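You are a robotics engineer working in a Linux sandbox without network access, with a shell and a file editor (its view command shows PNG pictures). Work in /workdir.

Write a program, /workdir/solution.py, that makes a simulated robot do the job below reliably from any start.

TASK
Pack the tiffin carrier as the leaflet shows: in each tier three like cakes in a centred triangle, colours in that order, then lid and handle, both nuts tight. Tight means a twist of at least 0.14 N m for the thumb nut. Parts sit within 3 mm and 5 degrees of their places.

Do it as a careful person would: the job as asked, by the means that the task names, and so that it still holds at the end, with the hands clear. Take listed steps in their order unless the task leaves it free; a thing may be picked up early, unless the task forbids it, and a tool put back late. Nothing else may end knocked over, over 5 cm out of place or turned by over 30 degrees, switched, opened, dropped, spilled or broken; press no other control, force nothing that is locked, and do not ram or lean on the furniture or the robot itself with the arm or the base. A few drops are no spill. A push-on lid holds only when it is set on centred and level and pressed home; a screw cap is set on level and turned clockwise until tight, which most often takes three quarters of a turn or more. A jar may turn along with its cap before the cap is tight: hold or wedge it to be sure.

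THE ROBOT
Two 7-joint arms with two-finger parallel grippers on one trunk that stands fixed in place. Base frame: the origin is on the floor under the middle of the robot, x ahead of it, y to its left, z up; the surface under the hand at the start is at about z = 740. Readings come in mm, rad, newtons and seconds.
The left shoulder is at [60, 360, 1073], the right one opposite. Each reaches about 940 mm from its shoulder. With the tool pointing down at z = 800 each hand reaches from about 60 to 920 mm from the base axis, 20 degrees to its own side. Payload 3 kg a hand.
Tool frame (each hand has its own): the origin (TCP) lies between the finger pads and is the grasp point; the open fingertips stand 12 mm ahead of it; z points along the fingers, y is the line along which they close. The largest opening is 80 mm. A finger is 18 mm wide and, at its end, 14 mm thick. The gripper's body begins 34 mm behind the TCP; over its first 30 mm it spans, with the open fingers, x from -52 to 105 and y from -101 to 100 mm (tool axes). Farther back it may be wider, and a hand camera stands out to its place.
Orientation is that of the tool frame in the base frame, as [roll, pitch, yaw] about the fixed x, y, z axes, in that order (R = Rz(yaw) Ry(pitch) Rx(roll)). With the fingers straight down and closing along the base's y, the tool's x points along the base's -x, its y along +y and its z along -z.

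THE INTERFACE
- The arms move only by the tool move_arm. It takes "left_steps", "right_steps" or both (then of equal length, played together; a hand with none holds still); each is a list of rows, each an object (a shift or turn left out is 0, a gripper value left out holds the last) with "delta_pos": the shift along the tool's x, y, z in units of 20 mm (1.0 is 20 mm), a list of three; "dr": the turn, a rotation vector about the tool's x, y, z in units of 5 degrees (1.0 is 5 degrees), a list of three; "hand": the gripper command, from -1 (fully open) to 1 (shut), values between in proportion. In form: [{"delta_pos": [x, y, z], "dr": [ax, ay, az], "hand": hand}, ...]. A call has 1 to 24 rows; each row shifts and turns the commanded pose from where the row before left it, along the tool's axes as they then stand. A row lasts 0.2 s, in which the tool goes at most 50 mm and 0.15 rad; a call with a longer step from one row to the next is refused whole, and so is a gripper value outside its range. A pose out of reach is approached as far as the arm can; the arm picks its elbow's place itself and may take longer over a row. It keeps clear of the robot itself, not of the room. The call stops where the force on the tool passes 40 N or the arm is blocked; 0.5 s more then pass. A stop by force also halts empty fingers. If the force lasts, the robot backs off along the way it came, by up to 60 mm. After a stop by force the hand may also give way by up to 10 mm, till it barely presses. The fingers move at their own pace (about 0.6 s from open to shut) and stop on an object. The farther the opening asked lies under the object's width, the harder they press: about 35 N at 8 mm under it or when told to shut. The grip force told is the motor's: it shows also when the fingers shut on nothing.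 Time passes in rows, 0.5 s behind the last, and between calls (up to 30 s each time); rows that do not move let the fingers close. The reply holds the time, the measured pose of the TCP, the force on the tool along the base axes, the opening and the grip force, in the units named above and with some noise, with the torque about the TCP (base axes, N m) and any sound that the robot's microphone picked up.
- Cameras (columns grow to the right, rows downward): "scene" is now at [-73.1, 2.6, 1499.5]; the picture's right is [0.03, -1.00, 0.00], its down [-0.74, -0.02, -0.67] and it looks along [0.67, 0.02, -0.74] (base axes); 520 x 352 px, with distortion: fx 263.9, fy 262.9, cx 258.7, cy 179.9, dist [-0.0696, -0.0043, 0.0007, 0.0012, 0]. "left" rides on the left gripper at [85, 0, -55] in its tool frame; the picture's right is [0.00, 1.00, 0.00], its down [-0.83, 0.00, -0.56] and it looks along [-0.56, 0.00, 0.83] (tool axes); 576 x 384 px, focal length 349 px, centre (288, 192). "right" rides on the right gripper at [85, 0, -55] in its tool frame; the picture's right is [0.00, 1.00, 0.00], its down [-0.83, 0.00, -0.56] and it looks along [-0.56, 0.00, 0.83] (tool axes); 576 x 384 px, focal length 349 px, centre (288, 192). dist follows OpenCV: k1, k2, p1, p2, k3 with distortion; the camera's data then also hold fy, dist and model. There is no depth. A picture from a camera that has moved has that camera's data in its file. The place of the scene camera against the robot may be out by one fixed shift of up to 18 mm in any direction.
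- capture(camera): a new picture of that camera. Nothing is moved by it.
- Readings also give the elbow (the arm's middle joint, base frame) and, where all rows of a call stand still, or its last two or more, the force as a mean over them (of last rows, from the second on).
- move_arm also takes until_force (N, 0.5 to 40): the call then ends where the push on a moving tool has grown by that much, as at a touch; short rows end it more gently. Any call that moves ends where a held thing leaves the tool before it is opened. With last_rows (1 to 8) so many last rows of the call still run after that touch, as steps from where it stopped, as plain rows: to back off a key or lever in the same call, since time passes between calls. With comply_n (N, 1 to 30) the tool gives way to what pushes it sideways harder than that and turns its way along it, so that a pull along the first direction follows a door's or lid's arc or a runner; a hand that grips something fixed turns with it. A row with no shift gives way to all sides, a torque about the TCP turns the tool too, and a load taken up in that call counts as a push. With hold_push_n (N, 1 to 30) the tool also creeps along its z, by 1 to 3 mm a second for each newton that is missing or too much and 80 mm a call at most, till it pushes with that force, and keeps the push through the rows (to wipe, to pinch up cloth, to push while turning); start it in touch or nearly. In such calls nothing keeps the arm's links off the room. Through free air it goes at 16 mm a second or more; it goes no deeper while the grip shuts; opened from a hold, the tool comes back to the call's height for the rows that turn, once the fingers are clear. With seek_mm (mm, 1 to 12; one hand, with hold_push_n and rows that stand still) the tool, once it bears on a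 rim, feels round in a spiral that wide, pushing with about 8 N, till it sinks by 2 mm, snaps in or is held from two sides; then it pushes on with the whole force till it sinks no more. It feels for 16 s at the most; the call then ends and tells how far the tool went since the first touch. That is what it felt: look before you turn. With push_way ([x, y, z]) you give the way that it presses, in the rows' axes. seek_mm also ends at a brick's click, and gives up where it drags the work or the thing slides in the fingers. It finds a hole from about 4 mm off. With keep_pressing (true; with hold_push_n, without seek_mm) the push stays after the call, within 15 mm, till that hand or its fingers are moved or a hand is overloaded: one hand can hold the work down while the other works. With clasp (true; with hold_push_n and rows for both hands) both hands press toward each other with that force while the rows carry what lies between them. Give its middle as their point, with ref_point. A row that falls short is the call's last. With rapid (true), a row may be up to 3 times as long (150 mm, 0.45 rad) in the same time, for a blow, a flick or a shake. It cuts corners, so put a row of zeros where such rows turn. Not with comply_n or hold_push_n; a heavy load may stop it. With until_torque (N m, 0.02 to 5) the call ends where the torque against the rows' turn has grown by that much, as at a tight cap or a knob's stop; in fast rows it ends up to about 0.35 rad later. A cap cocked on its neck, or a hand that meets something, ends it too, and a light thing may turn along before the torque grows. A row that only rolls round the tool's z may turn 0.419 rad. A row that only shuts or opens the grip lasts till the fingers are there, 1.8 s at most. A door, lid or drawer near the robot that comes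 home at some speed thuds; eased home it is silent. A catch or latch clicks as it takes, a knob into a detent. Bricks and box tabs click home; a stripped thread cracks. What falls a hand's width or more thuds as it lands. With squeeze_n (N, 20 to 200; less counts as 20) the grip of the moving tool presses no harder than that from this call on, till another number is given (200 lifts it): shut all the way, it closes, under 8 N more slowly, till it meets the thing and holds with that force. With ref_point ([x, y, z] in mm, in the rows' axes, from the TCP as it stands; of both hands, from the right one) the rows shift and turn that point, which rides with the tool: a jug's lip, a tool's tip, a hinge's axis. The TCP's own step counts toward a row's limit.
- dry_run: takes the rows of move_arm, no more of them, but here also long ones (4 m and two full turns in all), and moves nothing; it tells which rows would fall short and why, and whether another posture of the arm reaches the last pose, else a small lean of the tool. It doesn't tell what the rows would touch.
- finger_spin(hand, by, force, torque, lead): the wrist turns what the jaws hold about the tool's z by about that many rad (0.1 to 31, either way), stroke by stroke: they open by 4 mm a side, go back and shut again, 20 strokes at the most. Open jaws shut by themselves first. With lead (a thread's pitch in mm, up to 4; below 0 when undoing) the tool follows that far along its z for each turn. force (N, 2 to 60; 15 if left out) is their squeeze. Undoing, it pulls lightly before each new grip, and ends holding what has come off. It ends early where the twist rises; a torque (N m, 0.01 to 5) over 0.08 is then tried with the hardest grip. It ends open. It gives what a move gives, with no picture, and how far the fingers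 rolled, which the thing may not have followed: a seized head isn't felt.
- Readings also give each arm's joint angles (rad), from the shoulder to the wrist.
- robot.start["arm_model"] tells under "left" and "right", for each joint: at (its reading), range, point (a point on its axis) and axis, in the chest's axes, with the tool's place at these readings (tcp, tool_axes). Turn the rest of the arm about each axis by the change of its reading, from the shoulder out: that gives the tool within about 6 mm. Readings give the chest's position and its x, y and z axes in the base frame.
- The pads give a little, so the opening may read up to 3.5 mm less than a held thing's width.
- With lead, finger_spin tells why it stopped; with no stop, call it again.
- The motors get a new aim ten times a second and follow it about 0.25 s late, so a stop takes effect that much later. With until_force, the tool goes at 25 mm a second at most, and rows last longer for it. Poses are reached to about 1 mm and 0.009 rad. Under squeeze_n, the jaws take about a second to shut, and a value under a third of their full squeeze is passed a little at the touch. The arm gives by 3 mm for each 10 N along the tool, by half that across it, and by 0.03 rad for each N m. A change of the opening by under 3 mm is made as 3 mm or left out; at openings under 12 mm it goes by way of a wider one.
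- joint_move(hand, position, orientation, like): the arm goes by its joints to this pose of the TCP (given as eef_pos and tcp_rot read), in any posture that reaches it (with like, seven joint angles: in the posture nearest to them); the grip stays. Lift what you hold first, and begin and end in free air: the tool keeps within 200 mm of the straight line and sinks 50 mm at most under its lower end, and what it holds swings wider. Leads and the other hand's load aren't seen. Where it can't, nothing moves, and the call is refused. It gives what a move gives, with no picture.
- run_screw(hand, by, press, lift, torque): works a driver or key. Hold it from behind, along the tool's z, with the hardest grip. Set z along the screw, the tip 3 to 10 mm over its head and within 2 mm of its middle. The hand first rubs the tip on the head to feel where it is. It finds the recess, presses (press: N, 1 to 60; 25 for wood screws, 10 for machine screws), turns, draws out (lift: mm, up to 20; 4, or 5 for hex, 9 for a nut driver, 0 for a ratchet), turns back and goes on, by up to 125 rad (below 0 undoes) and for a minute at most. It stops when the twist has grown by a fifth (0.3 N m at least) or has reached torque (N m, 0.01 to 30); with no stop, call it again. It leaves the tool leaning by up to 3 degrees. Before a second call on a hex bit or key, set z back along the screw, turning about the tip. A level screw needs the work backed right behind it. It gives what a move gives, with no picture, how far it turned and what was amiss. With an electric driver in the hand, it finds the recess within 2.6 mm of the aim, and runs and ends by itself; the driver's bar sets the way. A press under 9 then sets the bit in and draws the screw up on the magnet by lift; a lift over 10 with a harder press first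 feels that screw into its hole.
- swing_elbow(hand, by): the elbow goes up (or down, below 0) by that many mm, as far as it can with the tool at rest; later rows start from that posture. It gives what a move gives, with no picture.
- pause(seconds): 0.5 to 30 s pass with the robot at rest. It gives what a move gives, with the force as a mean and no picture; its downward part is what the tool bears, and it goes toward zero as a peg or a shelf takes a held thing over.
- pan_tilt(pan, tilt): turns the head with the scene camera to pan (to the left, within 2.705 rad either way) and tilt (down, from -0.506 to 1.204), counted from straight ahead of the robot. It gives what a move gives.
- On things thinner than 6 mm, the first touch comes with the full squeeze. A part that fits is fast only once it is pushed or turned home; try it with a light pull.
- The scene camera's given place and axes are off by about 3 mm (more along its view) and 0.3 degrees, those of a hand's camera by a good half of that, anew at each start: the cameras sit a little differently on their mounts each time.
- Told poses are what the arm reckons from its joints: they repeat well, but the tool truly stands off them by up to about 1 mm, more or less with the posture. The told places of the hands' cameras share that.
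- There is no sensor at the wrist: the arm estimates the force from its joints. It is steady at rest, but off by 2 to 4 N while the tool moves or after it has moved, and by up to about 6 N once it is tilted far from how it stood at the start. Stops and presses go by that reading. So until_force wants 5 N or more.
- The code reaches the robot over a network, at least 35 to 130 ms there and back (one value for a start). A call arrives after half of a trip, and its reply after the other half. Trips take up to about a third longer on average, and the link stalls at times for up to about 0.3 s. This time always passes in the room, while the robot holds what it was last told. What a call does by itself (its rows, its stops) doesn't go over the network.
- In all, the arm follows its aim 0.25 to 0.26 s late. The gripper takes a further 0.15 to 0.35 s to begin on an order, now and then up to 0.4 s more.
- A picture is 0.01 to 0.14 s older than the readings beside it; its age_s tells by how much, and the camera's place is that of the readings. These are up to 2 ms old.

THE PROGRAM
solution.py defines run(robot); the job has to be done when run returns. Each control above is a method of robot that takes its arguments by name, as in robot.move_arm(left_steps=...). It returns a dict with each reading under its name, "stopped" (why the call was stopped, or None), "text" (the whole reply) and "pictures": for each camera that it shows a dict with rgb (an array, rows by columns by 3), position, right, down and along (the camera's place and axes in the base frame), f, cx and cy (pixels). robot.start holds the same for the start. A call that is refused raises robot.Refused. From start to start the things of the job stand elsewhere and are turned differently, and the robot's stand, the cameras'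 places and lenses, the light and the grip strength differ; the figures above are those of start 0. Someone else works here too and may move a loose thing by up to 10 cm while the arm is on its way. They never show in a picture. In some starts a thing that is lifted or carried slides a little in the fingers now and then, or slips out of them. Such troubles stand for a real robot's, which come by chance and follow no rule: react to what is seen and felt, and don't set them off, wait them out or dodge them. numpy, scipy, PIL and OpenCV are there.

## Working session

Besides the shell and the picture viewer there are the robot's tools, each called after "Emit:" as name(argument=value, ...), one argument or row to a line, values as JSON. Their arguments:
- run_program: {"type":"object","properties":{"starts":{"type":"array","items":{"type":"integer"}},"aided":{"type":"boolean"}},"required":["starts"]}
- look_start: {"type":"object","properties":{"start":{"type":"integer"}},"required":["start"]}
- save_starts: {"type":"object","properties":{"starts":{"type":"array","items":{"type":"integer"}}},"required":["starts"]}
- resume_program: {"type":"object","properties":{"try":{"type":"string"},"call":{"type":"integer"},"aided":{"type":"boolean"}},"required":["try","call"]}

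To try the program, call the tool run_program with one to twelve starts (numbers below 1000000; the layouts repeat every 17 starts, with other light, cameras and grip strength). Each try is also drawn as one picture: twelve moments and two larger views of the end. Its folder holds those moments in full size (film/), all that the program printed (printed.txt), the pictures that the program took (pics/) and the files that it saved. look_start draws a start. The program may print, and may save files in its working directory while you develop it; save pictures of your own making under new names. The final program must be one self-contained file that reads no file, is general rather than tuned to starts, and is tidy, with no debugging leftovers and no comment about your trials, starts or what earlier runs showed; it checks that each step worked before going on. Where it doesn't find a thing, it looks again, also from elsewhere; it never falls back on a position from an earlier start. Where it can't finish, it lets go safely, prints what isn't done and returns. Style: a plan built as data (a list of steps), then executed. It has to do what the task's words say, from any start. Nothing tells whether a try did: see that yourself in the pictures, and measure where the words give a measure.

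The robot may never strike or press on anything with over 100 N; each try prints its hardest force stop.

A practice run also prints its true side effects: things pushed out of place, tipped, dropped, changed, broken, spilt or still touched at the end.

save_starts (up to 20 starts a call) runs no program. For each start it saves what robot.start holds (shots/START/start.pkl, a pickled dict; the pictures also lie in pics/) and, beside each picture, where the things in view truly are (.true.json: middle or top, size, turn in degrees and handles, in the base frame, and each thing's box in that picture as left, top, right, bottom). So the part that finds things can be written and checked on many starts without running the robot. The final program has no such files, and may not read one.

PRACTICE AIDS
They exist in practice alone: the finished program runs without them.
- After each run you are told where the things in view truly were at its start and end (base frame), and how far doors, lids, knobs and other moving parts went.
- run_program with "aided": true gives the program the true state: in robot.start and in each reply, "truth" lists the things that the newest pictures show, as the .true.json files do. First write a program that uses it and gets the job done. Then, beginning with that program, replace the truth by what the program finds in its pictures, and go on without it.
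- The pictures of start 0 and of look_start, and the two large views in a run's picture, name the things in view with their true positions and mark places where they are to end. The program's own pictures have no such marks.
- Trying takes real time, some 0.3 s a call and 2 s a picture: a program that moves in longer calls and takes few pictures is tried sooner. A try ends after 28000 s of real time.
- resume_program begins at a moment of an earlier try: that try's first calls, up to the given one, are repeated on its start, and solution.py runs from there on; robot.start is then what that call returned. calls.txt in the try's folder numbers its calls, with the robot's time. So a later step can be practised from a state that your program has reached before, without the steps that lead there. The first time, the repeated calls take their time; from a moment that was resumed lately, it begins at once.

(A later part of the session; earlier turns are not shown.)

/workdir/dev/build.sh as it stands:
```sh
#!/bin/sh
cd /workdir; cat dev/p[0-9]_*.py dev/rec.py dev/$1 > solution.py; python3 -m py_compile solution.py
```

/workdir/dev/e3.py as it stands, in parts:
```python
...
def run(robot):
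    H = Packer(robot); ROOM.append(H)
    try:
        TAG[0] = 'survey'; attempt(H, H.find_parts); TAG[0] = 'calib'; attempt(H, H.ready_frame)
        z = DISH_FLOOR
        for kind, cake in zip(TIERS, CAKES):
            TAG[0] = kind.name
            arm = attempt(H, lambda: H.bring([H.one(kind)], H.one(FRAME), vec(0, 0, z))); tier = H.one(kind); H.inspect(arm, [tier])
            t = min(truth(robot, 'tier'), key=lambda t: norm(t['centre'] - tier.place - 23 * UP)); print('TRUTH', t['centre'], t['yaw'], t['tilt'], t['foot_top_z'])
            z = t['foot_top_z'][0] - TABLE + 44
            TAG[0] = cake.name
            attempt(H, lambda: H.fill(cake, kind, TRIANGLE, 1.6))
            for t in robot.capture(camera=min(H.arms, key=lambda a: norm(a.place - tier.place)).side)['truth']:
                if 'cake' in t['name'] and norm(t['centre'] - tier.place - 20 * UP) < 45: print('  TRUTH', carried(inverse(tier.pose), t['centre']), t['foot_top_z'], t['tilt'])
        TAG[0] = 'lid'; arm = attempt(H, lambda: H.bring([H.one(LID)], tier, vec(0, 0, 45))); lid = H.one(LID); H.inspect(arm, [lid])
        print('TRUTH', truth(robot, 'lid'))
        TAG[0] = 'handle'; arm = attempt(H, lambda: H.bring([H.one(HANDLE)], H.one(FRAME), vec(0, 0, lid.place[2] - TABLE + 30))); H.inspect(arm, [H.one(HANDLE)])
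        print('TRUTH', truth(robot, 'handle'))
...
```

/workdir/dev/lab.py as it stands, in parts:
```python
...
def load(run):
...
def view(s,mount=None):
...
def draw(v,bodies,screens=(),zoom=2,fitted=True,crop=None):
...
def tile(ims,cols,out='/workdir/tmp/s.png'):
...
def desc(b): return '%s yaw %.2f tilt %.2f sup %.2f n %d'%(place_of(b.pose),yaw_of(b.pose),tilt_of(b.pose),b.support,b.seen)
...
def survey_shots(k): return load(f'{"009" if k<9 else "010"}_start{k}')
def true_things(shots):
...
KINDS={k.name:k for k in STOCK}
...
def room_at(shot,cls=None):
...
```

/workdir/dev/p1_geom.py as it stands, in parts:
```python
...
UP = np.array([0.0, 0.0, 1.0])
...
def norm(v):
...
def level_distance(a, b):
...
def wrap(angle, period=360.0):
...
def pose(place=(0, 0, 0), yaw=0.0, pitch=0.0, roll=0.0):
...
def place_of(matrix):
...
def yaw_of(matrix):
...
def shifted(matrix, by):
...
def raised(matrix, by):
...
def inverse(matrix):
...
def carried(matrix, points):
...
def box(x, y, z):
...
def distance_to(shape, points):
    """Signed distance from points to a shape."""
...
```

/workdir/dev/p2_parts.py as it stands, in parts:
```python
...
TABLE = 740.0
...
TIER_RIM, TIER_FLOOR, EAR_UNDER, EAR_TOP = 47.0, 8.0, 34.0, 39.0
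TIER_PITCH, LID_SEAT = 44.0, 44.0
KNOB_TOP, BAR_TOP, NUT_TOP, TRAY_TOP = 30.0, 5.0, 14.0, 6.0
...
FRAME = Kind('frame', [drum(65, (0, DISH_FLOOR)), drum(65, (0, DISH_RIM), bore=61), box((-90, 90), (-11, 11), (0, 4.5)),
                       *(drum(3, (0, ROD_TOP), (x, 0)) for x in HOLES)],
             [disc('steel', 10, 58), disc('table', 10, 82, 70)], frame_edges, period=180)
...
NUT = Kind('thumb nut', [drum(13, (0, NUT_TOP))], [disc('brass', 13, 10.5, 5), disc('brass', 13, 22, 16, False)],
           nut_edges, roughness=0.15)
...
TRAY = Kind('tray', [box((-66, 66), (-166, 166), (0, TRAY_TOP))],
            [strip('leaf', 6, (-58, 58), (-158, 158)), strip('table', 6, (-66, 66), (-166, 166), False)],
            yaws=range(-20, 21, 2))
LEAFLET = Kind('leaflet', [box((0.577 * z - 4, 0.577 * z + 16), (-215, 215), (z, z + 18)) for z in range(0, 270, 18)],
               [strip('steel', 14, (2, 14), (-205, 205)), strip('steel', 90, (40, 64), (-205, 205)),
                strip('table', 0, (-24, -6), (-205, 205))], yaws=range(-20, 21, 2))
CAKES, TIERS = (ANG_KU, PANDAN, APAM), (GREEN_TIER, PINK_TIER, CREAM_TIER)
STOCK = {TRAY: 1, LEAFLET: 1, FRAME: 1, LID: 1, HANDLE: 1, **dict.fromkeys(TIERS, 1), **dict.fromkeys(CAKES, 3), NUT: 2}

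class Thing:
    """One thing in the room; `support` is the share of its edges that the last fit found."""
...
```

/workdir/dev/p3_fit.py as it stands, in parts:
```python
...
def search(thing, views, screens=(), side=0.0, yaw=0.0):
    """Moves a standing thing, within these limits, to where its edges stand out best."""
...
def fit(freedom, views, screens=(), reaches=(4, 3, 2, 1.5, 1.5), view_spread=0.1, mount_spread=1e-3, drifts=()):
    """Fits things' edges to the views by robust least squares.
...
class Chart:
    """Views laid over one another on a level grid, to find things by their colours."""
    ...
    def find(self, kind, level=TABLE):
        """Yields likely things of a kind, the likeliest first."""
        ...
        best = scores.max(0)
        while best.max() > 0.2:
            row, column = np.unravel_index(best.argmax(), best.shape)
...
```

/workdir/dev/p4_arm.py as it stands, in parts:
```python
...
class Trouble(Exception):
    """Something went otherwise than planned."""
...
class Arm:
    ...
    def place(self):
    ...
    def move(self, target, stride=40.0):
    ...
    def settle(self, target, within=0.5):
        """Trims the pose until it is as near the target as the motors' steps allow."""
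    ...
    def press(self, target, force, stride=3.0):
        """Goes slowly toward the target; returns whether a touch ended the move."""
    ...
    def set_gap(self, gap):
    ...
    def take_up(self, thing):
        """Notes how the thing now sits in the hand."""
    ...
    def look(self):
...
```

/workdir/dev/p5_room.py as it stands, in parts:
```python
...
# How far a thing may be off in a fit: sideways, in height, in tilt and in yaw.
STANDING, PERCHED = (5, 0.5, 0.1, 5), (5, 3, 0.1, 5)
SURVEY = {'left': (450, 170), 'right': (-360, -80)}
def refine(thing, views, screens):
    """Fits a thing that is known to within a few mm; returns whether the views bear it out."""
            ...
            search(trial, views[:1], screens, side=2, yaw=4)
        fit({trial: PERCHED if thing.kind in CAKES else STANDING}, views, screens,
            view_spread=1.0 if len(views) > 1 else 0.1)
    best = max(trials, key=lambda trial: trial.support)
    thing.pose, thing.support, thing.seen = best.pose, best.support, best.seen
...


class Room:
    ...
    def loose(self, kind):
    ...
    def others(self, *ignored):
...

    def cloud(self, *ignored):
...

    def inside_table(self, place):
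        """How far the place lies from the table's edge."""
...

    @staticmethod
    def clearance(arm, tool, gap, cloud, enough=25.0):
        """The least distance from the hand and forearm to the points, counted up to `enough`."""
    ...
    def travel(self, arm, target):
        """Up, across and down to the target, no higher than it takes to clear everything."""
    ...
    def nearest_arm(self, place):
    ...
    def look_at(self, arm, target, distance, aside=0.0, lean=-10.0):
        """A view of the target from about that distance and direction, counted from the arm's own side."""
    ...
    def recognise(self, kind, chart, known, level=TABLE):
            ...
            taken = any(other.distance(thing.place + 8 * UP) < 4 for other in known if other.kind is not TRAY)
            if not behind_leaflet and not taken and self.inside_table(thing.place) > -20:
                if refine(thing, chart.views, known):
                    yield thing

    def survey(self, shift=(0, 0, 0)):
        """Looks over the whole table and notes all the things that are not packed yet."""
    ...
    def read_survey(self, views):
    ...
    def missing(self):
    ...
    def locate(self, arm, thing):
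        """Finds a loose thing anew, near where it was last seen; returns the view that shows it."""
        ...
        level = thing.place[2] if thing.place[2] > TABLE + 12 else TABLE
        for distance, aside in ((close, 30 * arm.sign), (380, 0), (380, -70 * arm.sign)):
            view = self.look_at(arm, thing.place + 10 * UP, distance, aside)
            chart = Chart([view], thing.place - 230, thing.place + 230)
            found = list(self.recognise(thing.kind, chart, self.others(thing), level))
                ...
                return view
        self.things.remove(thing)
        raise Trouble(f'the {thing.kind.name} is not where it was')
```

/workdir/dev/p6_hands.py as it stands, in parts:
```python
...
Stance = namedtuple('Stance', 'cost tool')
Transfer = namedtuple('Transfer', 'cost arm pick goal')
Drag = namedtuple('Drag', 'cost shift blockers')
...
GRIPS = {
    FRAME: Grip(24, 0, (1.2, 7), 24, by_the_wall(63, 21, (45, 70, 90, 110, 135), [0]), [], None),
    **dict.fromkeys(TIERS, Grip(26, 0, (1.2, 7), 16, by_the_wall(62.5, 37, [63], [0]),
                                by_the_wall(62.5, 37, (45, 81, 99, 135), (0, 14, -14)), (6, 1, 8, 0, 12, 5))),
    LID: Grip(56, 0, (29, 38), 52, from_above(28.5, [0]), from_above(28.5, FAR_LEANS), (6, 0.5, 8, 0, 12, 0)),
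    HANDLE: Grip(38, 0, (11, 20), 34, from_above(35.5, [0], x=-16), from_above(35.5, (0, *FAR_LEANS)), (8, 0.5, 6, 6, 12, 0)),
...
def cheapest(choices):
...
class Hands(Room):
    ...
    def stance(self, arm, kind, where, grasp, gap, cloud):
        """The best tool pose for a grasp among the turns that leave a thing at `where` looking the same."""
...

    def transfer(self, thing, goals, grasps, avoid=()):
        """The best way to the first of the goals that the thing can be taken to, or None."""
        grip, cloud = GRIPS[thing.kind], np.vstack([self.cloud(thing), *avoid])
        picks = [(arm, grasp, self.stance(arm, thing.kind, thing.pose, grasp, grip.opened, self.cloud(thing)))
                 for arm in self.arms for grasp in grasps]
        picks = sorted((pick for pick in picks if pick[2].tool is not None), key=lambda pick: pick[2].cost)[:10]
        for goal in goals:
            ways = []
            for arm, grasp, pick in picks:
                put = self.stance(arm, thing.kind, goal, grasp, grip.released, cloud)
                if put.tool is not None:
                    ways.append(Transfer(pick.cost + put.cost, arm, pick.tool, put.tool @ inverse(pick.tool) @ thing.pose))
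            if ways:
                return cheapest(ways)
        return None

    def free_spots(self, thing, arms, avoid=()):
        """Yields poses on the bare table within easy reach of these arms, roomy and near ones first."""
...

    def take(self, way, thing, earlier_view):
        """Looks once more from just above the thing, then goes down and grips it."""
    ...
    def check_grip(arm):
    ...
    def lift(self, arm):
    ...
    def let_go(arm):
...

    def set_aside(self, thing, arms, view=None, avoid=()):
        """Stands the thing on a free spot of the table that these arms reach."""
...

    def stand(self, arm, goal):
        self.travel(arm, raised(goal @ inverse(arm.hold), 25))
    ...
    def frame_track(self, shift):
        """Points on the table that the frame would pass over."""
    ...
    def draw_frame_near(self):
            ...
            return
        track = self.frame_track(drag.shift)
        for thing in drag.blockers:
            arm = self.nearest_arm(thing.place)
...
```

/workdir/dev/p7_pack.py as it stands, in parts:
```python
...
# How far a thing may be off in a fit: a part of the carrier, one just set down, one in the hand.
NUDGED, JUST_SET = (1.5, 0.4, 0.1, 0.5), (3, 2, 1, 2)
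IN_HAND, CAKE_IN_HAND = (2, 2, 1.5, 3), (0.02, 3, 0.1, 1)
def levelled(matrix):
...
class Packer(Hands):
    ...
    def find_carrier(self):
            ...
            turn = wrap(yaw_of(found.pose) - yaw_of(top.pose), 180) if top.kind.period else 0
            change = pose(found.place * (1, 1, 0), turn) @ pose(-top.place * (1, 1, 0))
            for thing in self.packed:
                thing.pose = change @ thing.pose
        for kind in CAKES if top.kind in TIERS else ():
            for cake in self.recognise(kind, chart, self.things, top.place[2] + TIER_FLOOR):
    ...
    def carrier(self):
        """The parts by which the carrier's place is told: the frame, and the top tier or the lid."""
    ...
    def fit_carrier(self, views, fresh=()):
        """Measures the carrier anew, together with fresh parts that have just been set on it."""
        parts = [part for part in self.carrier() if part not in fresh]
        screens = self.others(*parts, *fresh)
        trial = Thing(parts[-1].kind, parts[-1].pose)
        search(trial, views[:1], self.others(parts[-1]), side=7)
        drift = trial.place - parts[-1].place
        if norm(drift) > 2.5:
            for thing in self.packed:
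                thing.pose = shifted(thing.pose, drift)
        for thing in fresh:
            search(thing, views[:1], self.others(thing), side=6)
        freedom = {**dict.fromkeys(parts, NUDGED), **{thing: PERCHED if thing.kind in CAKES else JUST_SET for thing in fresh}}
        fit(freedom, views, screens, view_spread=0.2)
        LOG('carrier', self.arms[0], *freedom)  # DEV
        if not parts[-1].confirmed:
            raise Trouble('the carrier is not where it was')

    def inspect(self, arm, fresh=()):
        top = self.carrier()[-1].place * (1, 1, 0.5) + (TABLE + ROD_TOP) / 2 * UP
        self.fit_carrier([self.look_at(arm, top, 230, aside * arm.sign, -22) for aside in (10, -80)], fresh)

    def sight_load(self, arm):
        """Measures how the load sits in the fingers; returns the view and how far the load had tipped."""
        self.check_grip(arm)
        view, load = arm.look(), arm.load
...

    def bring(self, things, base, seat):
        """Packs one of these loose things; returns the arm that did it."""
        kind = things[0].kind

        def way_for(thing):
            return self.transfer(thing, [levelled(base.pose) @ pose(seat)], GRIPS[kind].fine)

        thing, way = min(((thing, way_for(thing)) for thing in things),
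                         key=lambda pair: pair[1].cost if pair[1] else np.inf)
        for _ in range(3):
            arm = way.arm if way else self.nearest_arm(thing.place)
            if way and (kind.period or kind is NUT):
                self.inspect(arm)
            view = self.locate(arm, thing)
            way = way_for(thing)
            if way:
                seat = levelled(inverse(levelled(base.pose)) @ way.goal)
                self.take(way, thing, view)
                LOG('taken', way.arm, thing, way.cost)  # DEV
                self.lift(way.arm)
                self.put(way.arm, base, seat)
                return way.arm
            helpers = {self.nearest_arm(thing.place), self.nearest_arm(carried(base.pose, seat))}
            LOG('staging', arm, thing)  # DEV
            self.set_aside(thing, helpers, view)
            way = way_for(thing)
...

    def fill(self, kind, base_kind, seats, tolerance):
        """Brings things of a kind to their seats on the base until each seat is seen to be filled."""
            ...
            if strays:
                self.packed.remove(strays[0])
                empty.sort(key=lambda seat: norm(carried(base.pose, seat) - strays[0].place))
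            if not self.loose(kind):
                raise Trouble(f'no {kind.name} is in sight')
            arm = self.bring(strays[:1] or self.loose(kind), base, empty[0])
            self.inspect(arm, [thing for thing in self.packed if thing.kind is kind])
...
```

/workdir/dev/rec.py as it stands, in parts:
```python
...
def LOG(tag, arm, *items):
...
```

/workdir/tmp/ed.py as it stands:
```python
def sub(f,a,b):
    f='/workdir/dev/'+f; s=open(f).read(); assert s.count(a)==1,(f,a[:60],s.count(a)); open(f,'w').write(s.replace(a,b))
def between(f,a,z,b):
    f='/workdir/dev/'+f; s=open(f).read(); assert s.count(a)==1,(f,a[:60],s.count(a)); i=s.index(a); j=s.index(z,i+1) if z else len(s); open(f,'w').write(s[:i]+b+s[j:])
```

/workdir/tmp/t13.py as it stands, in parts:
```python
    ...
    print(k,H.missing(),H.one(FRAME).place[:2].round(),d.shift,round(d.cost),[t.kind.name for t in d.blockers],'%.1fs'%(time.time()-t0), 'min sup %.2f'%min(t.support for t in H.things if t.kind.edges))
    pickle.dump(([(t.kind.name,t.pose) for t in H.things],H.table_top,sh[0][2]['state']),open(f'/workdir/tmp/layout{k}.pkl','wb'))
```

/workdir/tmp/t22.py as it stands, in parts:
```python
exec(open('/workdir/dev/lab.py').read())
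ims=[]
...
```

```bash
cd /workdir; n=runs/029_start1; grep -n -B6 -A1 TROUBLE $n/notes.txt | cut -c1-200
```

```text
79-        red cake [664.27  24.   756.55] yaw -76.8  tilt 0.0 sup 1.00/132
80-[43] 318s l fill gap 79.9 grip 0.1 Fz -0.2 red cake
81-        [[0.2, 26.4, 8.0], [-21.5, -12.3, 8.0], [22.2, -13.0, 8.0]]
82-        0
83-[45] 326s l carrier gap 79.9 grip 0.0 Fz -0.4 frame [670.41  48.58 740.78] yaw -77.0  tilt 0.2 sup 0.91/506
84-        green tier [671.56  48.55 748.42] yaw -76.7  tilt 0.1 sup 0.98/741
85:TROUBLE the pink tier is not under the hand
86-[59] 386s l carrier gap 79.9 grip 0.1 Fz 1.0 frame [669.96  46.76 740.83] yaw -77.5  tilt 0.0 sup 0.95/507
--
124-        pink tier [670.36  47.61 790.89] yaw -77.6  tilt 0.1 sup 0.98/726
125-        green cake [694.23  51.45 798.32] yaw -77.6  tilt 0.0 sup 0.96/229
126-[73] 502s l fill gap 79.9 grip 0.1 Fz 0.9 green cake
127-        [[1.4, 24.1, 7.4]]
128-        1
129-[74] 507s l staging gap 79.9 grip 0.1 Fz 0.4 green cake [695.39  51.72 796.65] yaw -0.0  tilt 0.0 sup 0.96/229
130:TROUBLE there is no way to fetch the green cake
131-[86] 564s l carrier gap 79.9 grip 0.2 Fz 0.3 frame [671.18  47.64 740.8 ] yaw -76.2  tilt 0.2 sup 0.69/336
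132-        pink tier [670.55  47.86 790.82] yaw -77.6  tilt 0.1 sup 0.99/729
133-[86] 564s l fill gap 79.9 grip 0.2 Fz 0.3 green cake
134-        [[2.1, 24.7, 3.9]]
135-        1
136:TROUBLE the green cake is not under the hand
137-[100] 635s l carrier gap 79.9 grip 0.1 Fz 2.3 frame [671.08  47.69 740.84] yaw -76.2  tilt 0.2 sup 0.69/329
138-        pink tier [670.6   47.76 790.88] yaw -77.6  tilt 0.1 sup 0.98/728
139-[100] 635s l fill gap 79.9 grip 0.1 Fz 2.3 green cake
140-        [[2.0, 24.7, 3.4]]
141-        1
142:TROUBLE the green cake is not under the hand
143-[114] 707s l carrier gap 79.9 grip 0.1 Fz 0.8 frame [670.95  47.75 740.77] yaw -76.2  tilt 0.2 sup 0.73/349
144-        pink tier [670.47  47.83 790.67] yaw -77.6  tilt 0.1 sup 0.98/727
145-[114] 707s l fill gap 79.9 grip 0.1 Fz 0.8 green cake
146-        [[2.1, 24.7, 3.9]]
147-        1
148:TROUBLE the green cake is not under the hand
```

```bash
cd /workdir; cat > tmp/v.py <<'E'
exec(open('/workdir/dev/lab.py').read())
sh=load(sys.argv[1]); ims=[]
for i in eval(sys.argv[2]):
    H=room_at(sh[i]); v=view(sh[i]); things=[t for t in H.things if t.kind.edges] if len(sys.argv)>5 else []
    im=draw(v,things,zoom=float(sys.argv[4])); cv2.putText(im,str(i),(5,25),0,.8,(0,255,255),2); ims.append(im)
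tile(ims,int(sys.argv[3]))
E
python3 tmp/v.py 029_start0 "[26,27,98,159]" 2 1 e; sed -n '100,126p' runs/029_start1/notes.txt | cut -c1-170
```

```text
[65] 426s r sight gap 2.6 grip 20.4 Fz -0.3 pink tier [669.96  49.23 879.12] yaw 102.9 in hand [ -0.1  -62.65  35.59] tilt 0.1 sup 0.98/659
        pink tier [670.28  49.   879.79] yaw 103.0 in hand [  0.28 -62.75  34.93] tilt 0.3 sup 0.93/201
        pink tier [670.34  48.91 879.64] yaw 103.0 in hand [  0.39 -62.74  35.07] tilt 0.2 sup 0.93/201
[65] 434s r seated gap 2.6 grip 20.2 Fz 0.2 [-0.11  0.34 50.89]
[67] 448s l carrier gap 79.9 grip 0.1 Fz 0.2 frame [670.82  48.82 740.73] yaw -76.7  tilt 0.1 sup 0.91/474
        pink tier [671.22  49.6  790.5 ] yaw -77.0  tilt 0.2 sup 0.97/739
[67] 448s l fill gap 79.9 grip 0.1 Fz 0.2 green cake
        []
        0
[69] 466s l under gap 52.1 grip 0.1 Fz -0.2 green cake [ 483.91 -227.95  746.97] yaw 0.0 in hand [-8.61 -1.02 72.11] tilt 0.0 sup 0.88/208
[69] 476s l taken gap 33.3 grip 2.1 Fz 0.5 green cake [ 483.91 -227.95  746.97] yaw 0.0 in hand [-3.01 -0.24 22.63] tilt 0.0 sup 0.88/208
        35.94
[70] 483s l sight gap 33.3 grip 1.7 Fz -0.1 green cake [696.85  54.4  934.57] yaw 112.7 in hand [-3.01 -0.   22.63] tilt 0.1 sup 0.88/208
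        green cake [696.85  54.39 933.49] yaw 112.7 in hand [-3.15 -0.01 23.7 ] tilt 0.1 sup 0.84/79
        green cake [696.73  54.36 933.59] yaw 112.7 in hand [-3.01 -0.01 23.62] tilt 0.1 sup 0.83/78
[70] 483s l carrier gap 33.3 grip 1.7 Fz -0.1 frame [671.32  47.55 740.48] yaw -76.3  tilt 0.1 sup 0.73/154
        pink tier [670.3   47.68 790.76] yaw -77.6  tilt 0.2 sup 0.98/314
[71] 486s l sight gap 33.3 grip 2.5 Fz -0.5 green cake [695.93  53.08 849.39] yaw 112.6 in hand [-3.15 -0.01 23.7 ] tilt 0.3 sup 0.88/208
        green cake [695.93  53.07 849.44] yaw 112.6 in hand [-3.15 -0.02 23.66] tilt 0.3 sup 0.84/79
        green cake [695.94  53.08 849.43] yaw 112.6 in hand [-3.16 -0.02 23.66] tilt 0.3 sup 0.84/79
[71] 486s l carrier gap 33.3 grip 2.5 Fz -0.5 frame [671.35  47.47 740.48] yaw -76.3  tilt 0.1 sup 0.55/17
        pink tier [670.13  47.33 790.82] yaw -77.6 in hand [16.14  0.38 85.  ] tilt 0.1 sup 0.97/247
[71] 490s l seated gap 33.3 grip 1.8 Fz 0.2 [ 0.16 25.66  7.96]
[73] 502s l carrier gap 79.9 grip 0.1 Fz 0.9 frame [671.03  47.27 740.7 ] yaw -76.2  tilt 0.1 sup 0.72/346
        pink tier [670.36  47.61 790.89] yaw -77.6  tilt 0.1 sup 0.98/726
        green cake [694.23  51.45 798.32] yaw -77.6  tilt 0.0 sup 0.96/229
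[73] 502s l fill gap 79.9 grip 0.1 Fz 0.9 green cake
```

View /workdir/tmp/s.png

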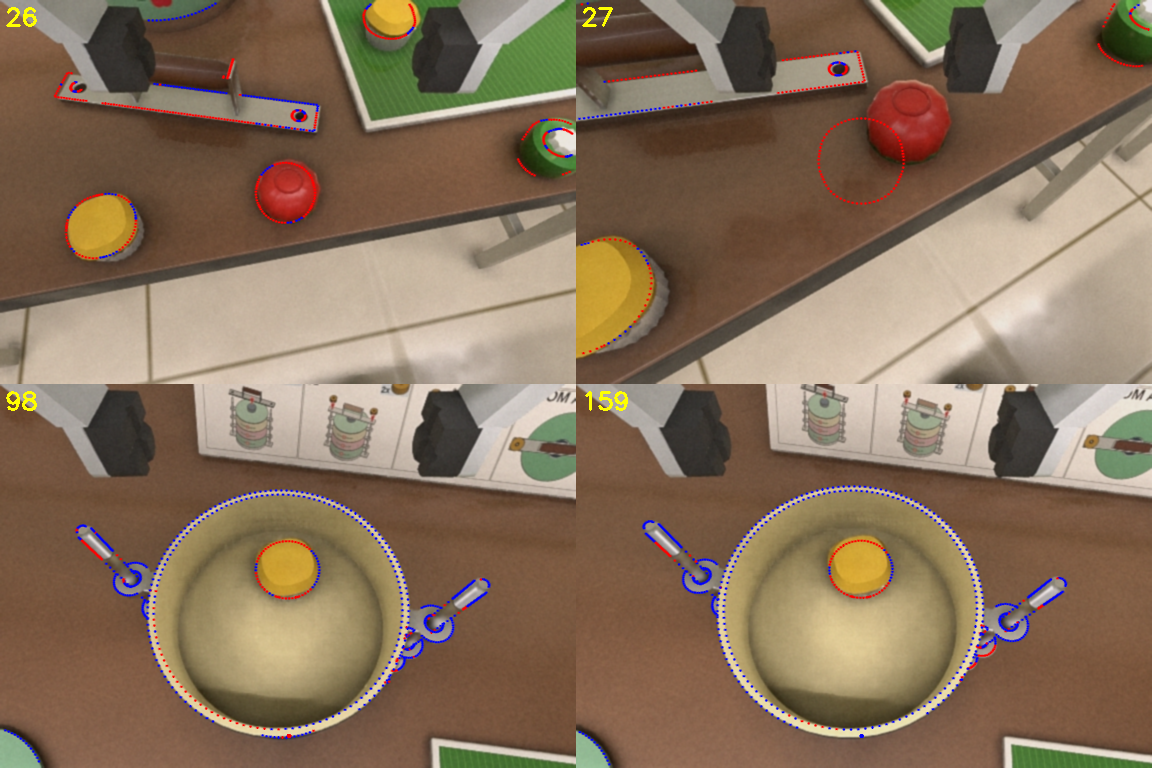

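```bash
cd /workdir; cat > tmp/t23.py <<'E'
exec(open('/workdir/dev/lab.py').read())
sh=load('029_start0')
for a in (99,111,123,135):
    H=room_at(sh[a]); V=[view(s) for s in sh[a:a+8]]; H.read_survey(V); print(a,H.missing())
    ch=Chart(V,(260,-800),(1200,840))
    for t in itertools.islice(ch.find(NUT),5):
        l=t.likeness; p=t.place; ok=refine(t,V,[o for o in H.things if o.kind is not NUT]); print('   ',p,'%.2f'%l,ok,desc(t))
    print('   ',[(t.kind.name,t.place) for t in H.things if t not in H.packed and t.kind in (*CAKES,NUT,LEAFLET)])
import collections
c=collections.Counter()
for k in range(17):
    for t in true_things(survey_shots(k)):
        if 'cake' in t['name'] or 'nut' in t['name']: c[t['name'],t['foot_top_z'][0],t['tilt']]+=1
print(sorted(c.items()))
E
python3 tmp/t23.py
```

```text
99 ['thumb nut']
    [856. 350. 740.] 1.00 True [856.91 350.5  739.98] yaw 0.00 tilt 0.00 sup 1.00 n 45
    [ 742. -332.  740.] 1.00 True [ 742.15 -331.8   739.93] yaw 0.00 tilt 0.00 sup 1.00 n 228
    [1100.  -82.  740.] 0.48 False [1091.49  -90.51  740.  ] yaw 0.00 tilt 0.00 sup 0.00 n 0
    [1042.  -26.  740.] 0.43 False [1034.01  -33.99  740.  ] yaw 0.00 tilt 0.00 sup 0.00 n 0
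    [1060.  -30.  740.] 0.20 False [1051.85  -38.15  740.  ] yaw 0.00 tilt 0.00 sup 0.00 n 0
    [('leaflet', array([838.,  12., 740.])), ('yellow cake', array([537.22, -59.39, 743.88])), ('yellow cake', array([ 716.48, -272.29,  739.16])), ('yellow cake', array([849.8 , 346.11, 737.87])), ('thumb nut', array([ 742.15, -331.8 ,  739.93]))]
111 ['thumb nut']
    [ 742. -332.  740.] 1.00 True [ 742.15 -331.8   739.95] yaw 0.00 tilt 0.00 sup 1.00 n 228
    [858. 350. 740.] 1.00 True [857.27 350.79 739.94] yaw 0.00 tilt 0.00 sup 1.00 n 65
    [1076.  -50.  740.] 0.34 False [1067.58  -58.42  740.  ] yaw 0.00 tilt 0.00 sup 0.00 n 0
    [1094.  -54.  740.] 0.22 False [1085.4  -62.6  740. ] yaw 0.00 tilt 0.00 sup 0.00 n 0
    [840. 352. 740.] 0.21 True [856.81 350.61 740.  ] yaw -0.00 tilt 0.00 sup 1.00 n 57
    [('leaflet', array([836.,  10., 740.])), ('yellow cake', array([537.64, -59.6 , 744.04])), ('yellow cake', array([ 717.13, -272.71,  738.54])), ('yellow cake', array([848.19, 347.38, 739.42])), ('thumb nut', array([ 742.15, -331.8 ,  739.95]))]
123 ['yellow cake']
    [856. 350. 740.] 1.00 True [857.02 350.67 739.92] yaw 0.00 tilt 0.00 sup 1.00 n 218
    [ 742. -332.  740.] 1.00 True [ 742.36 -332.05  739.96] yaw 0.00 tilt 0.00 sup 1.00 n 228
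    [ 730. -272.  740.] 0.21 True [ 723.58 -274.35  740.08] yaw -0.00 tilt 0.00 sup 0.85 n 52
    [858. 368. 740.] 0.20 False [863.7  364.6  739.95] yaw -0.00 tilt 0.00 sup 0.23 n 48
    [('leaflet', array([838.,  14., 740.])), ('yellow cake', array([537.03, -58.95, 743.6 ])), ('yellow cake', array([ 716.63, -272.38,  738.73])), ('thumb nut', array([857.02, 350.67, 739.92])), ('thumb nut', array([ 742.36, -332.05,  739.96]))]
135 ['thumb nut']
    [ 742. -332.  740.] 1.00 True [ 742.32 -331.85  739.99] yaw 0.00 tilt 0.00 sup 1.00 n 228
    [856. 350. 740.] 1.00 True [856.74 350.99 739.97] yaw -0.00 tilt 0.00 sup 1.00 n 41
    [1098.  -80.  740.] 0.48 False [1089.52  -88.48  740.  ] yaw 0.00 tilt 0.00 sup 0.00 n 0
    [1042.  -26.  740.] 0.45 False [1034.02  -33.98  740.  ] yaw 0.00 tilt 0.00 sup 0.00 n 0
    [ 720. -284.  740.] 0.24 True [ 716.61 -279.5   740.13] yaw 0.00 tilt 0.00 sup 0.89 n 58
    [('leaflet', array([838.,  12., 740.])), ('yellow cake', array([537.41, -59.22, 743.98])), ('yellow cake', array([ 716.68, -272.43,  739.31])), ('yellow cake', array([848.91, 354.15, 739.4 ])), ('thumb nut', array([ 742.32, -331.85,  739.99]))]
[(('ang ku cake', 738.0, 15), 2), (('ang ku cake', 739.0, 12), 1), (('ang ku cake', 739.0, 14), 1), (('ang ku cake', 740.0, 0), 37), (('ang ku cake', 740.0, 10), 1), (('ang ku cake', 746.0, 0), 9), (('apam cake', 737.0, 16), 1), (('apam cake', 737.0, 20), 1), (('apam cake', 738.0, 13), 1), (('apam cake', 740.0, 0), 29), (('apam cake', 746.0, 0), 19), (('pandan cup cake', 736.0, 21), 1), (('pandan cup cake', 737.0, 21), 1), (('pandan cup cake', 739.0, 12), 1), (('pandan cup cake', 740.0, 0), 34), (('pandan cup cake', 746.0, 0), 14), (('thumb nut', 740.0, 0), 23)]
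```

```bash
cd /workdir; cat > tmp/t24.py <<'E'
exec(open('/workdir/dev/lab.py').read())
import collections
L=collections.defaultdict(list); F=collections.defaultdict(list)
for k in range(17):
    sh=survey_shots(k); V=[view(s) for s in sh if s[1]!='scene']; T=true_things(sh)
    things,top,state=pickle.load(open(f'/workdir/tmp/layout{k}.pkl','rb'))
    ch=Chart(V,(260,-800),(1200,840))
    things=[Thing(KINDS[t[0]],t[1]) for t in things] if isinstance(things[0],tuple) else things
    for kind,n in STOCK.items():
        for t in itertools.islice(ch.find(kind),n+3):
            real=any(o.kind.name==kind.name and level_distance(o.place,t.place)<10 for o in things)
            if real: L[kind.name].append(t.likeness)
            elif t.place[0]<[o for o in things if o.kind.name=='leaflet'][0].place[0]+40: F[kind.name].append(t.likeness)
    tray=[o for o in things if o.kind.name=='tray'][0]; b=[t for t in T if 'board' in t['name']]
    s=''
    if b: s='tray err %s %.1f'%(tray.place[:2]-b[0]['centre'][:2],wrap(yaw_of(tray.pose)-b[0]['yaw']-90,180))
    for t in T:
        if 'cake' in t['name']:
            q=np.abs(carried(inverse(tray.pose),t['centre']))[:2]-(66,166); d=norm(np.maximum(q,0))+min(q.max(),0)
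            if -14<d<28: s+=' | %.0f:%d/%d'%(d,t['foot_top_z'][0]-740,t['tilt'])
    print(k,s)
for k in L: print(k,'true min',np.sort(L[k])[:3],'false max',np.sort(F[k])[::-1][:3])
E
python3 tmp/t24.py
```

```text
0 
1  | -5:6/0
2 
3  | 18:0/10 | -9:6/0
4 tray err [-1.  1.] 0.0 | 7:-2/15
5  | -8:6/0 | -6:6/0
6 tray err [ 2. -1.] 0.0 | 4:-4/21
7  | 27:0/0 | -8:6/0 | -1:6/0
8  | 25:0/0 | 8:-3/20
9  | 25:0/0 | -13:6/0 | -10:6/0
10  | 12:-1/14 | 16:0/0 | -9:6/0 | 20:0/0
11  | 15:-1/12 | 13:-2/13
12  | 26:0/0 | 7:-2/15
13  | -12:6/0 | -8:6/0
14  | 19:0/0
15 tray err [0. 0.] -1.0 | 4:-3/21 | 17:-1/12
16  | -5:6/0 | -11:6/0 | 12:-3/16
tray true min [0.9  0.91 0.91] false max []
leaflet true min [0.84 0.87 0.88] false max []
frame true min [0.84 0.86 0.86] false max [0.41 0.3  0.3 ]
lid true min [0.87 0.88 0.89] false max []
handle true min [0.7  0.75 0.75] false max [0.46 0.45 0.45]
green tier true min [0.8  0.81 0.81] false max [0.47 0.46 0.45]
pink tier true min [0.73 0.75 0.75] false max []
cream tier true min [0.79 0.82 0.82] false max [0.2]
red cake true min [0.88 0.91 0.92] false max [0.26 0.26 0.25]
green cake true min [0.6  0.62 0.65] false max [0.39 0.38 0.38]
yellow cake true min [0.92 0.94 0.97] false max [0.6  0.23 0.22]
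thumb nut true min [0.85 0.85 0.98] false max [0.55 0.5  0.47]
```

```bash
cd /workdir/dev; python3 - <<'E'
exec(open('/workdir/tmp/ed.py').read())
sub('p2_parts.py',"TIER_PITCH, LID_SEAT = 44.0, 44.0","TIER_PITCH, LID_SEAT = 42.0, 44.0")
sub('p2_parts.py',"**dict.fromkeys(TIERS, 1), **dict.fromkeys(CAKES, 3), NUT: 2}","**dict.fromkeys(TIERS, 1), NUT: 2, **dict.fromkeys(CAKES, 3)}")
sub('p3_fit.py',"while best.max() > 0.2:","while best.max() > 0.35:")
sub('p5_room.py',"STANDING, PERCHED = (5, 0.5, 0.1, 5), (5, 3, 0.1, 5)","STANDING = (5, 0.5, 0.1, 5)")
sub('p5_room.py',"""        fit({trial: PERCHED if thing.kind in CAKES else STANDING}, views, screens,
            view_spread=1.0 if len(views) > 1 else 0.1)
""","""        fit({trial: STANDING}, views, screens, view_spread=1.0 if len(views) > 1 else 0.1)
""")
sub('p5_room.py','''    @staticmethod
    def clearance(''','''    def off_tray(self, place):
        """How far the place lies outside the tray's edge."""
        trays = [thing for thing in self.things if thing.kind is TRAY]
        column = [box(*((-half, half) for half in TRAY.shape[0].half[:2]), (-1000, 1000))]
        return min((distance_to(column, carried(inverse(tray.pose), place)) for tray in trays), default=np.inf)

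    def on_tray_edge(self, thing):
        """Whether a cake may stand askew, partly on the tray and partly on the table."""
        return thing.kind in CAKES and -4 < self.off_tray(thing.place) < 22 and thing.place[2] < TABLE + 12

    def ground(self, thing):
        """Sets the thing's height to that of what it stands on."""
        level = TABLE + TRAY_TOP * np.clip((22 - self.off_tray(thing.place)) / 26, 0, 1) * (thing.kind in (*CAKES, NUT))
        for tier in self.packed:
            if tier.kind in TIERS and thing.kind in CAKES and level_distance(tier.place, thing.place) < 60:
                level = tier.place[2] + TIER_FLOOR
        thing.pose[2, 3] = level

    @staticmethod
    def clearance(''')
sub('p5_room.py',"""            if not behind_leaflet and not taken and self.inside_table(thing.place) > -20:
                if refine(thing, chart.views, known):
""","""            if not behind_leaflet and not taken and self.inside_table(thing.place) > -20:
                if level == TABLE:
                    self.ground(thing)
                if refine(thing, chart.views, known):
""")
sub('p5_room.py',"""        for distance, aside in ((close, 30 * arm.sign), (380, 0), (380, -70 * arm.sign)):
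            view = self.look_at(arm, thing.place + 10 * UP, distance, aside)
""","""        for distance, aside, lean in ((close, 30, -26), (380, 0, -10), (380, -70, -10)):
            view = self.look_at(arm, thing.place + 10 * UP, distance, aside * arm.sign, lean)
""")
sub('p5_room.py',"""        self.things.remove(thing)
        raise""","""        raise""")
sub('p6_hands.py',"Transfer = namedtuple('Transfer', 'cost arm pick goal')","Transfer = namedtuple('Transfer', 'cost arm pick gap goal')")
between('p6_hands.py',"    def transfer(self","    def free_spots(",'''    def transfer(self, thing, goals, grasps, avoid=()):
        """The best way to the first of the goals that the thing can be taken to, or None."""
        grip, around = GRIPS[thing.kind], self.cloud(thing)
        for gap in (grip.opened, grip.released):
            picks = [(arm, grasp, self.stance(arm, thing.kind, thing.pose, grasp, gap, around))
                     for arm in self.arms for grasp in grasps]
            picks = sorted((pick for pick in picks if pick[2].tool is not None), key=lambda pick: pick[2].cost)[:10]
            for goal in goals:
                puts = ((arm, pick, self.stance(arm, thing.kind, goal, grasp, grip.released, np.vstack([around, *avoid])))
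                        for arm, grasp, pick in picks)
                ways = [Transfer(pick.cost + put.cost, arm, pick.tool, gap, put.tool @ inverse(pick.tool) @ thing.pose)
                        for arm, pick, put in puts if put.tool is not None]
                if ways:
                    return cheapest(ways)
        return None

''')
between('p6_hands.py',"    def take(self","    @staticmethod\n    def check_grip",'''    def hover(self, way, thing, earlier_view):
        """Measures the thing once more from just above it; returns whether it is still there."""
        arm, screens = way.arm, self.others(thing)
        self.travel(arm, raised(way.pick, 50))
        arm.set_gap(way.gap)
        view, found = arm.look(), Thing(thing.kind, thing.pose)
        search(found, [view], screens, side=5)
        fit({found: STANDING}, [view], screens)
        LOG('under', arm, thing, found)  # DEV
        if not found.confirmed:
            return False
        if norm(found.place - thing.place) < 3:
            fit({found: STANDING}, [view, earlier_view], screens, view_spread=0.3)
        thing.pose = found.pose
        self.ground(thing)
        return True

    def take(self, thing, plan):
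        """Finds the thing and grips it by the way that plan() gives; returns that way, or None if there is none."""
        way = plan()
        for _ in range(5):
            arm = way.arm if way else self.nearest_arm(thing.place)
            view = self.locate(arm, thing)
            way = plan()
            if not way:
                return None
            grasp = inverse(thing.pose) @ way.pick
            if way.arm is arm and self.hover(way, thing, view):
                self.close_on(arm, thing, thing.pose @ grasp)
                LOG('taken', arm, thing, way.cost)  # DEV
                return way
        raise Trouble(f'the {thing.kind.name} is not under the hand')

    def close_on(self, arm, thing, tool):
        arm.settle(raised(tool, 28), within=1.0)
        if arm.press(tool, 8):
            raise Trouble(f'the fingers met something above the {thing.kind.name}')
        arm.settle(tool, within=0.8)
        (arm.pinch if thing.kind in CAKES else arm.set_gap)(GRIPS[thing.kind].shut)
        arm.take_up(thing)
        if thing.kind in CAKES:
            arm.hold[1, 3] = 0
        self.check_grip(arm)

''')
between('p6_hands.py',"    def set_aside(","    def stand(",'''    def set_aside(self, thing, arms, avoid=()):
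        """Stands the thing on a free spot of the table that these arms reach."""
        grasps = GRIPS[thing.kind].fine + GRIPS[thing.kind].rough
        way = self.take(thing, lambda: self.transfer(thing, list(self.free_spots(thing, arms, avoid)), grasps, avoid))
        if not way:
            raise Trouble(f'there is no way to fetch the {thing.kind.name}')
        self.lift(way.arm)
        self.stand(way.arm, way.goal)

''')
between('p6_hands.py',"        track = self.frame_track(drag.shift)\n        for thing in drag.blockers:",None,'''        track, goal = self.frame_track(drag.shift), shifted(frame.pose, drag.shift)
        for thing in drag.blockers:
            self.set_aside(thing, [self.nearest_arm(thing.place)], [track])
        way = self.take(frame, lambda: self.transfer(frame, [goal], GRIPS[FRAME].fine))
        if not way or level_distance(frame.place + drag.shift, place_of(goal)) > 10:
            raise Trouble('the frame cannot be drawn nearer as planned')
        way.arm.move(shifted(way.arm.pose, drag.shift), stride=8)
        self.let_go(way.arm)
        self.locate(way.arm, frame)
''')
sub('p7_pack.py',"NUDGED, JUST_SET = (1.5, 0.4, 0.1, 0.5), (3, 2, 1, 2)","NUDGED, JUST_SET, CAKE_SET = (1.5, 0.4, 0.1, 0.5), (3, 2, 1, 2), (3, 0.02, 0.1, 1)")
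between('p7_pack.py',"        parts = [part for part in self.carrier() if part not in fresh]","    def inspect(",'''        parts = [part for part in self.carrier() if part not in fresh]
        top, trial = parts[-1], Thing(parts[-1].kind, parts[-1].pose)
        search(trial, views[:1], self.others(top), side=7)
        if norm(trial.place - top.place) > 1.2:
            self.shift_packed(pose(trial.place - top.place))
        for thing in fresh:
            if thing.kind in CAKES:
                self.ground(thing)
            search(thing, views[:1], self.others(thing), side=6)
        freedom = {**dict.fromkeys(parts, NUDGED), **{thing: CAKE_SET if thing.kind in CAKES else JUST_SET for thing in fresh}}
        before = top.place
        fit(freedom, views, self.others(*freedom), view_spread=0.2)
        self.shift_packed(pose(top.place - before), freedom)
        LOG('carrier', self.arms[0], *freedom)  # DEV
        if not top.confirmed:
            raise Trouble('the carrier is not where it was')

    def shift_packed(self, change, but=()):
        for thing in self.packed:
            if thing not in but:
                thing.pose = change @ thing.pose

''')
sub('p7_pack.py',"""            change = pose(found.place * (1, 1, 0), turn) @ pose(-top.place * (1, 1, 0))
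            for thing in self.packed:
                thing.pose = change @ thing.pose
""","""            self.shift_packed(pose(found.place * (1, 1, 0), turn) @ pose(-top.place * (1, 1, 0)))
""")
between('p7_pack.py',"    def bring(self","    def fill(",'''    def bring(self, things, base, seat):
        """Packs the handiest of these things; returns the arm that did it."""
        kind = things[0].kind

        def way_for(thing):
            return None if self.on_tray_edge(thing) else self.transfer(thing, [levelled(base.pose) @ pose(seat)], GRIPS[kind].fine)

        thing = min(things, key=lambda thing: (way_for(thing) or Stance(np.inf, None)).cost)
        for _ in range(4):
            way = way_for(thing)
            if way and kind.period:
                self.inspect(way.arm)
            way = way and self.take(thing, lambda: way_for(thing))
            if way:
                self.packed = [other for other in self.packed if other is not thing]
                self.lift(way.arm)
                self.put(way.arm, base, pose(seat, yaw_of(way.goal) - yaw_of(base.pose)))
                return way.arm
            if thing in self.packed:
                break
            LOG('staging', self.arms[0], thing)  # DEV
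            self.set_aside(thing, {self.nearest_arm(thing.place), self.nearest_arm(carried(base.pose, seat))})
        raise Trouble(f'no arm can pack the {kind.name}')

''')
sub('p7_pack.py',"""                self.packed.remove(strays[0])
""","")
E
grep -n "PERCHED" p*.py; sed -i 's/+ 44$/+ 42/; s/TRIANGLE, 1.6/TRIANGLE, 1.8/' e3.py; ./build.sh e3.py; sed -n '/def put/,/def bring/p' p7_pack.py
```

```text
    def put(self, arm, base, seat):
        """Brings the load over its seat, aligns it by sight and lowers it there."""
        load, frame = arm.load, self.one(FRAME)

        def over_seat(height):
            goal = levelled(base.pose) @ seat
            return raised(goal, frame.place[2] + height - goal[2, 3]) @ inverse(arm.hold)

        self.travel(arm, over_seat(ROD_TOP + 14))
        self.fit_carrier([self.sight_load(arm)[0]])
        if load.kind.period:
            meeting = ROD_TOP - (EAR_UNDER if load.kind in TIERS else 0)
            for _ in range(4):
                arm.settle(over_seat(meeting + 7), within=0.45)
                LOG('aligned', arm, twist_between(arm.pose, over_seat(meeting + 7)) * [1, 1, 1, 57, 57, 57])  # DEV
                caught = arm.press(over_seat(meeting - 7), 8, stride=2)
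                LOG('engaged', arm, caught)  # DEV
                if self.sight_load(arm)[1] < 2.5 and not caught:
                    break
                arm.move(over_seat(meeting + 12), stride=8)
                self.fit_carrier([self.sight_load(arm)[0]])
            else:
                raise Trouble(f'the {load.kind.name} does not go onto the rods')
        else:
            arm.settle(over_seat(ROD_TOP + 4), within=0.8)
            arm.move(over_seat(base.place[2] - frame.place[2] + TIER_RIM + 12), stride=15)
            self.fit_carrier([self.sight_load(arm)[0]])
        self.lower(arm, levelled(base.pose) @ seat)
        LOG('seated', arm, carried(inverse(base.pose), load.place))  # DEV
        self.let_go(arm)
        load.pose = levelled(base.pose) @ pose(place_of(seat))
        self.packed.append(load)

    def bring(self, things, base, seat):
```

```bash
cd /workdir/dev; python3 - <<'E'
exec(open('/workdir/tmp/ed.py').read())
sub('p7_pack.py',"            if not self.loose(kind):\n                raise Trouble(f'no {kind.name} is in sight')\n","")
E
./build.sh e3.py
```

```text
(no output)
```

Emit:
run_program(
  starts=[3,4],
  aided=true,
)

```text
start 3: the program ran to its end; ended at 725 s after 395 calls; force stops 0; side effects: none; picture: runs/030_start3/film.png
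truly, at the start (base frame, mm): tiffin frame middle [761.0, 92.0, 830.0], turned -88.0 degrees; tiffin tier middle [811.0, 326.0, 763.0], turned 4.0 degrees; ang ku cake middle [525.0, -186.0, 751.0], turned -134.0 degrees; ang ku cake middle [540.0, -92.0, 754.0], turned 90.0 degrees; ang ku cake middle [609.0, -64.0, 757.0], turned 110.0 degrees; tiffin tier middle [850.0, -154.0, 763.0], turned -7.0 degrees; pandan cup cake middle [809.0, -271.0, 751.0], turned 151.0 degrees; pandan cup cake middle [872.0, 22.0, 751.0], turned -144.0 degrees; pandan cup cake middle [603.0, -175.0, 757.0], turned -107.0 degrees; tiffin tier middle [788.0, 557.0, 763.0], turned -101.0 degrees; apam cake middle [601.0, -343.0, 759.0], turned 25.0 degrees; apam cake middle [547.0, 71.0, 753.0], turned -128.0 degrees; apam cake middle [757.0, -377.0, 753.0], turned -94.0 degrees; tiffin lid middle [600.0, 304.0, 755.0], turned -79.0 degrees; tiffin handle middle [616.0, 95.0, 762.0], turned -88.0 degrees; thumb nut middle [898.0, 168.0, 747.0], turned 61.0 degrees
truly, at the end (base frame, mm): tiffin frame middle [670.0, 91.0, 830.0], turned -88.0 degrees; tiffin tier middle [671.0, 90.0, 771.0], turned -88.0 degrees; ang ku cake middle [697.0, 92.0, 767.0], turned -141.0 degrees; ang ku cake middle [659.0, 67.0, 767.0], turned -174.0 degrees; ang ku cake middle [658.0, 111.0, 767.0], turned 134.0 degrees; tiffin tier middle [850.0, -154.0, 763.0], turned -7.0 degrees; pandan cup cake middle [809.0, -271.0, 751.0], turned 151.0 degrees; pandan cup cake middle [872.0, 22.0, 751.0], turned -144.0 degrees; pandan cup cake middle [603.0, -175.0, 757.0], turned -107.0 degrees; tiffin tier middle [788.0, 557.0, 763.0], turned -101.0 degrees; apam cake middle [601.0, -343.0, 759.0], turned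 25.0 degrees; apam cake middle [547.0, 71.0, 753.0], turned -128.0 degrees; apam cake middle [757.0, -377.0, 753.0], turned -94.0 degrees; tiffin lid middle [600.0, 304.0, 755.0], turned -79.0 degrees; tiffin handle middle [600.0, 500.0, 762.0], turned -89.0 degrees; thumb nut middle [898.0, 168.0, 747.0], turned 61.0 degrees
TROUBLE 185.8 the left arm stopped short: stopped in row 7 (left hand): the held thing left the tool; the commanded pose is now the measured one
TRUTH [671.0, 90.0, 771.0] -88.0 0 [748.0, 795.0]
  TRUTH [-1.17 25.93 19.53] [756.0, 778.0] 0
  TRUTH [ 22.67 -12.81  19.52] [756.0, 778.0] 0
  TRUTH [-21.34 -12.48  19.5 ] [756.0, 778.0] 0
TROUBLE 539.8 there is no way to fetch the pink tier
TROUBLE 601.5 there is no way to fetch the pink tier
TROUBLE 664.1 there is no way to fetch the pink tier
TROUBLE 725.1 there is no way to fetch the pink tier
TROUBLE gave up

start 4: the program ran to its end; ended at 716 s after 417 calls; force stops 0; side effects: none; picture: runs/030_start4/film.png
truly, at the start (base frame, mm): tiffin frame middle [676.0, -7.0, 830.0], turned -89.0 degrees; tiffin tier middle [722.0, 197.0, 763.0], turned -84.0 degrees; ang ku cake middle [503.0, 63.0, 751.0], turned 6.0 degrees; ang ku cake middle [603.0, -373.0, 757.0], turned 85.0 degrees; ang ku cake middle [514.0, -457.0, 755.0], turned 28.0 degrees; tiffin tier middle [750.0, -215.0, 763.0], turned -98.0 degrees; pandan cup cake middle [833.0, 15.0, 751.0], turned 0.0 degrees; pandan cup cake middle [469.0, -381.0, 751.0], turned -46.0 degrees; tiffin tier middle [597.0, 471.0, 763.0], turned 117.0 degrees; apam cake middle [891.0, -299.0, 753.0], turned 83.0 degrees; apam cake middle [556.0, -272.0, 759.0], turned -90.0 degrees; apam cake middle [646.0, -501.0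, 753.0], turned 156.0 degrees; tiffin lid middle [548.0, 224.0, 755.0], turned 78.0 degrees; tiffin handle middle [569.0, 36.0, 762.0], turned -80.0 degrees; thumb nut middle [895.0, 335.0, 747.0], turned 43.0 degrees; thumb nut middle [742.0, -370.0, 747.0], turned -26.0 degrees
truly, at the end (base frame, mm): tiffin frame middle [676.0, -7.0, 830.0], turned -90.0 degrees; tiffin tier middle [676.0, -7.0, 771.0], turned -90.0 degrees; tiffin tier middle [676.0, -6.0, 813.0], turned -90.0 degrees; pandan cup cake middle [663.0, 16.0, 809.0], turned 39.0 degrees; pandan cup cake middle [833.0, 15.0, 751.0], turned 0.0 degrees; pandan cup cake middle [702.0, -6.0, 809.0], turned -75.0 degrees; tiffin tier middle [597.0, 471.0, 763.0], turned 117.0 degrees; apam cake middle [891.0, -299.0, 753.0], turned 83.0 degrees; apam cake middle [556.0, -272.0, 759.0], turned -90.0 degrees; apam cake middle [646.0, -501.0, 753.0], turned 156.0 degrees; tiffin lid middle [548.0, 224.0, 755.0], turned 78.0 degrees; tiffin handle middle [569.0, 36.0, 762.0], turned -80.0 degrees; thumb nut middle [895.0, 335.0, 747.0], turned 43.0 degrees; thumb nut middle [742.0, -370.0, 747.0], turned -26.0 degrees; leaflet middle [1016.0, -28.0, 873.0], turned -91.0 degrees
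TRUTH [676.0, -7.0, 771.0] -90.0 0 [748.0, 795.0]
  TRUTH [-1.1  25.94 18.5 ] [756.0, 778.0] 0
  TRUTH [-23.39 -13.9   18.48] [756.0, 778.0] 0
  TRUTH [ 22.63 -12.24  18.4 ] [756.0, 778.0] 0
TRUTH [676.0, -6.0, 813.0] -90.0 0 [790.0, 837.0]
TROUBLE 533.5 there is no way to fetch the green cake
TROUBLE 592.9 there is no way to fetch the green cake
TROUBLE 652.5 there is no way to fetch the green cake
TROUBLE 715.5 there is no way to fetch the green cake
TROUBLE gave up
```

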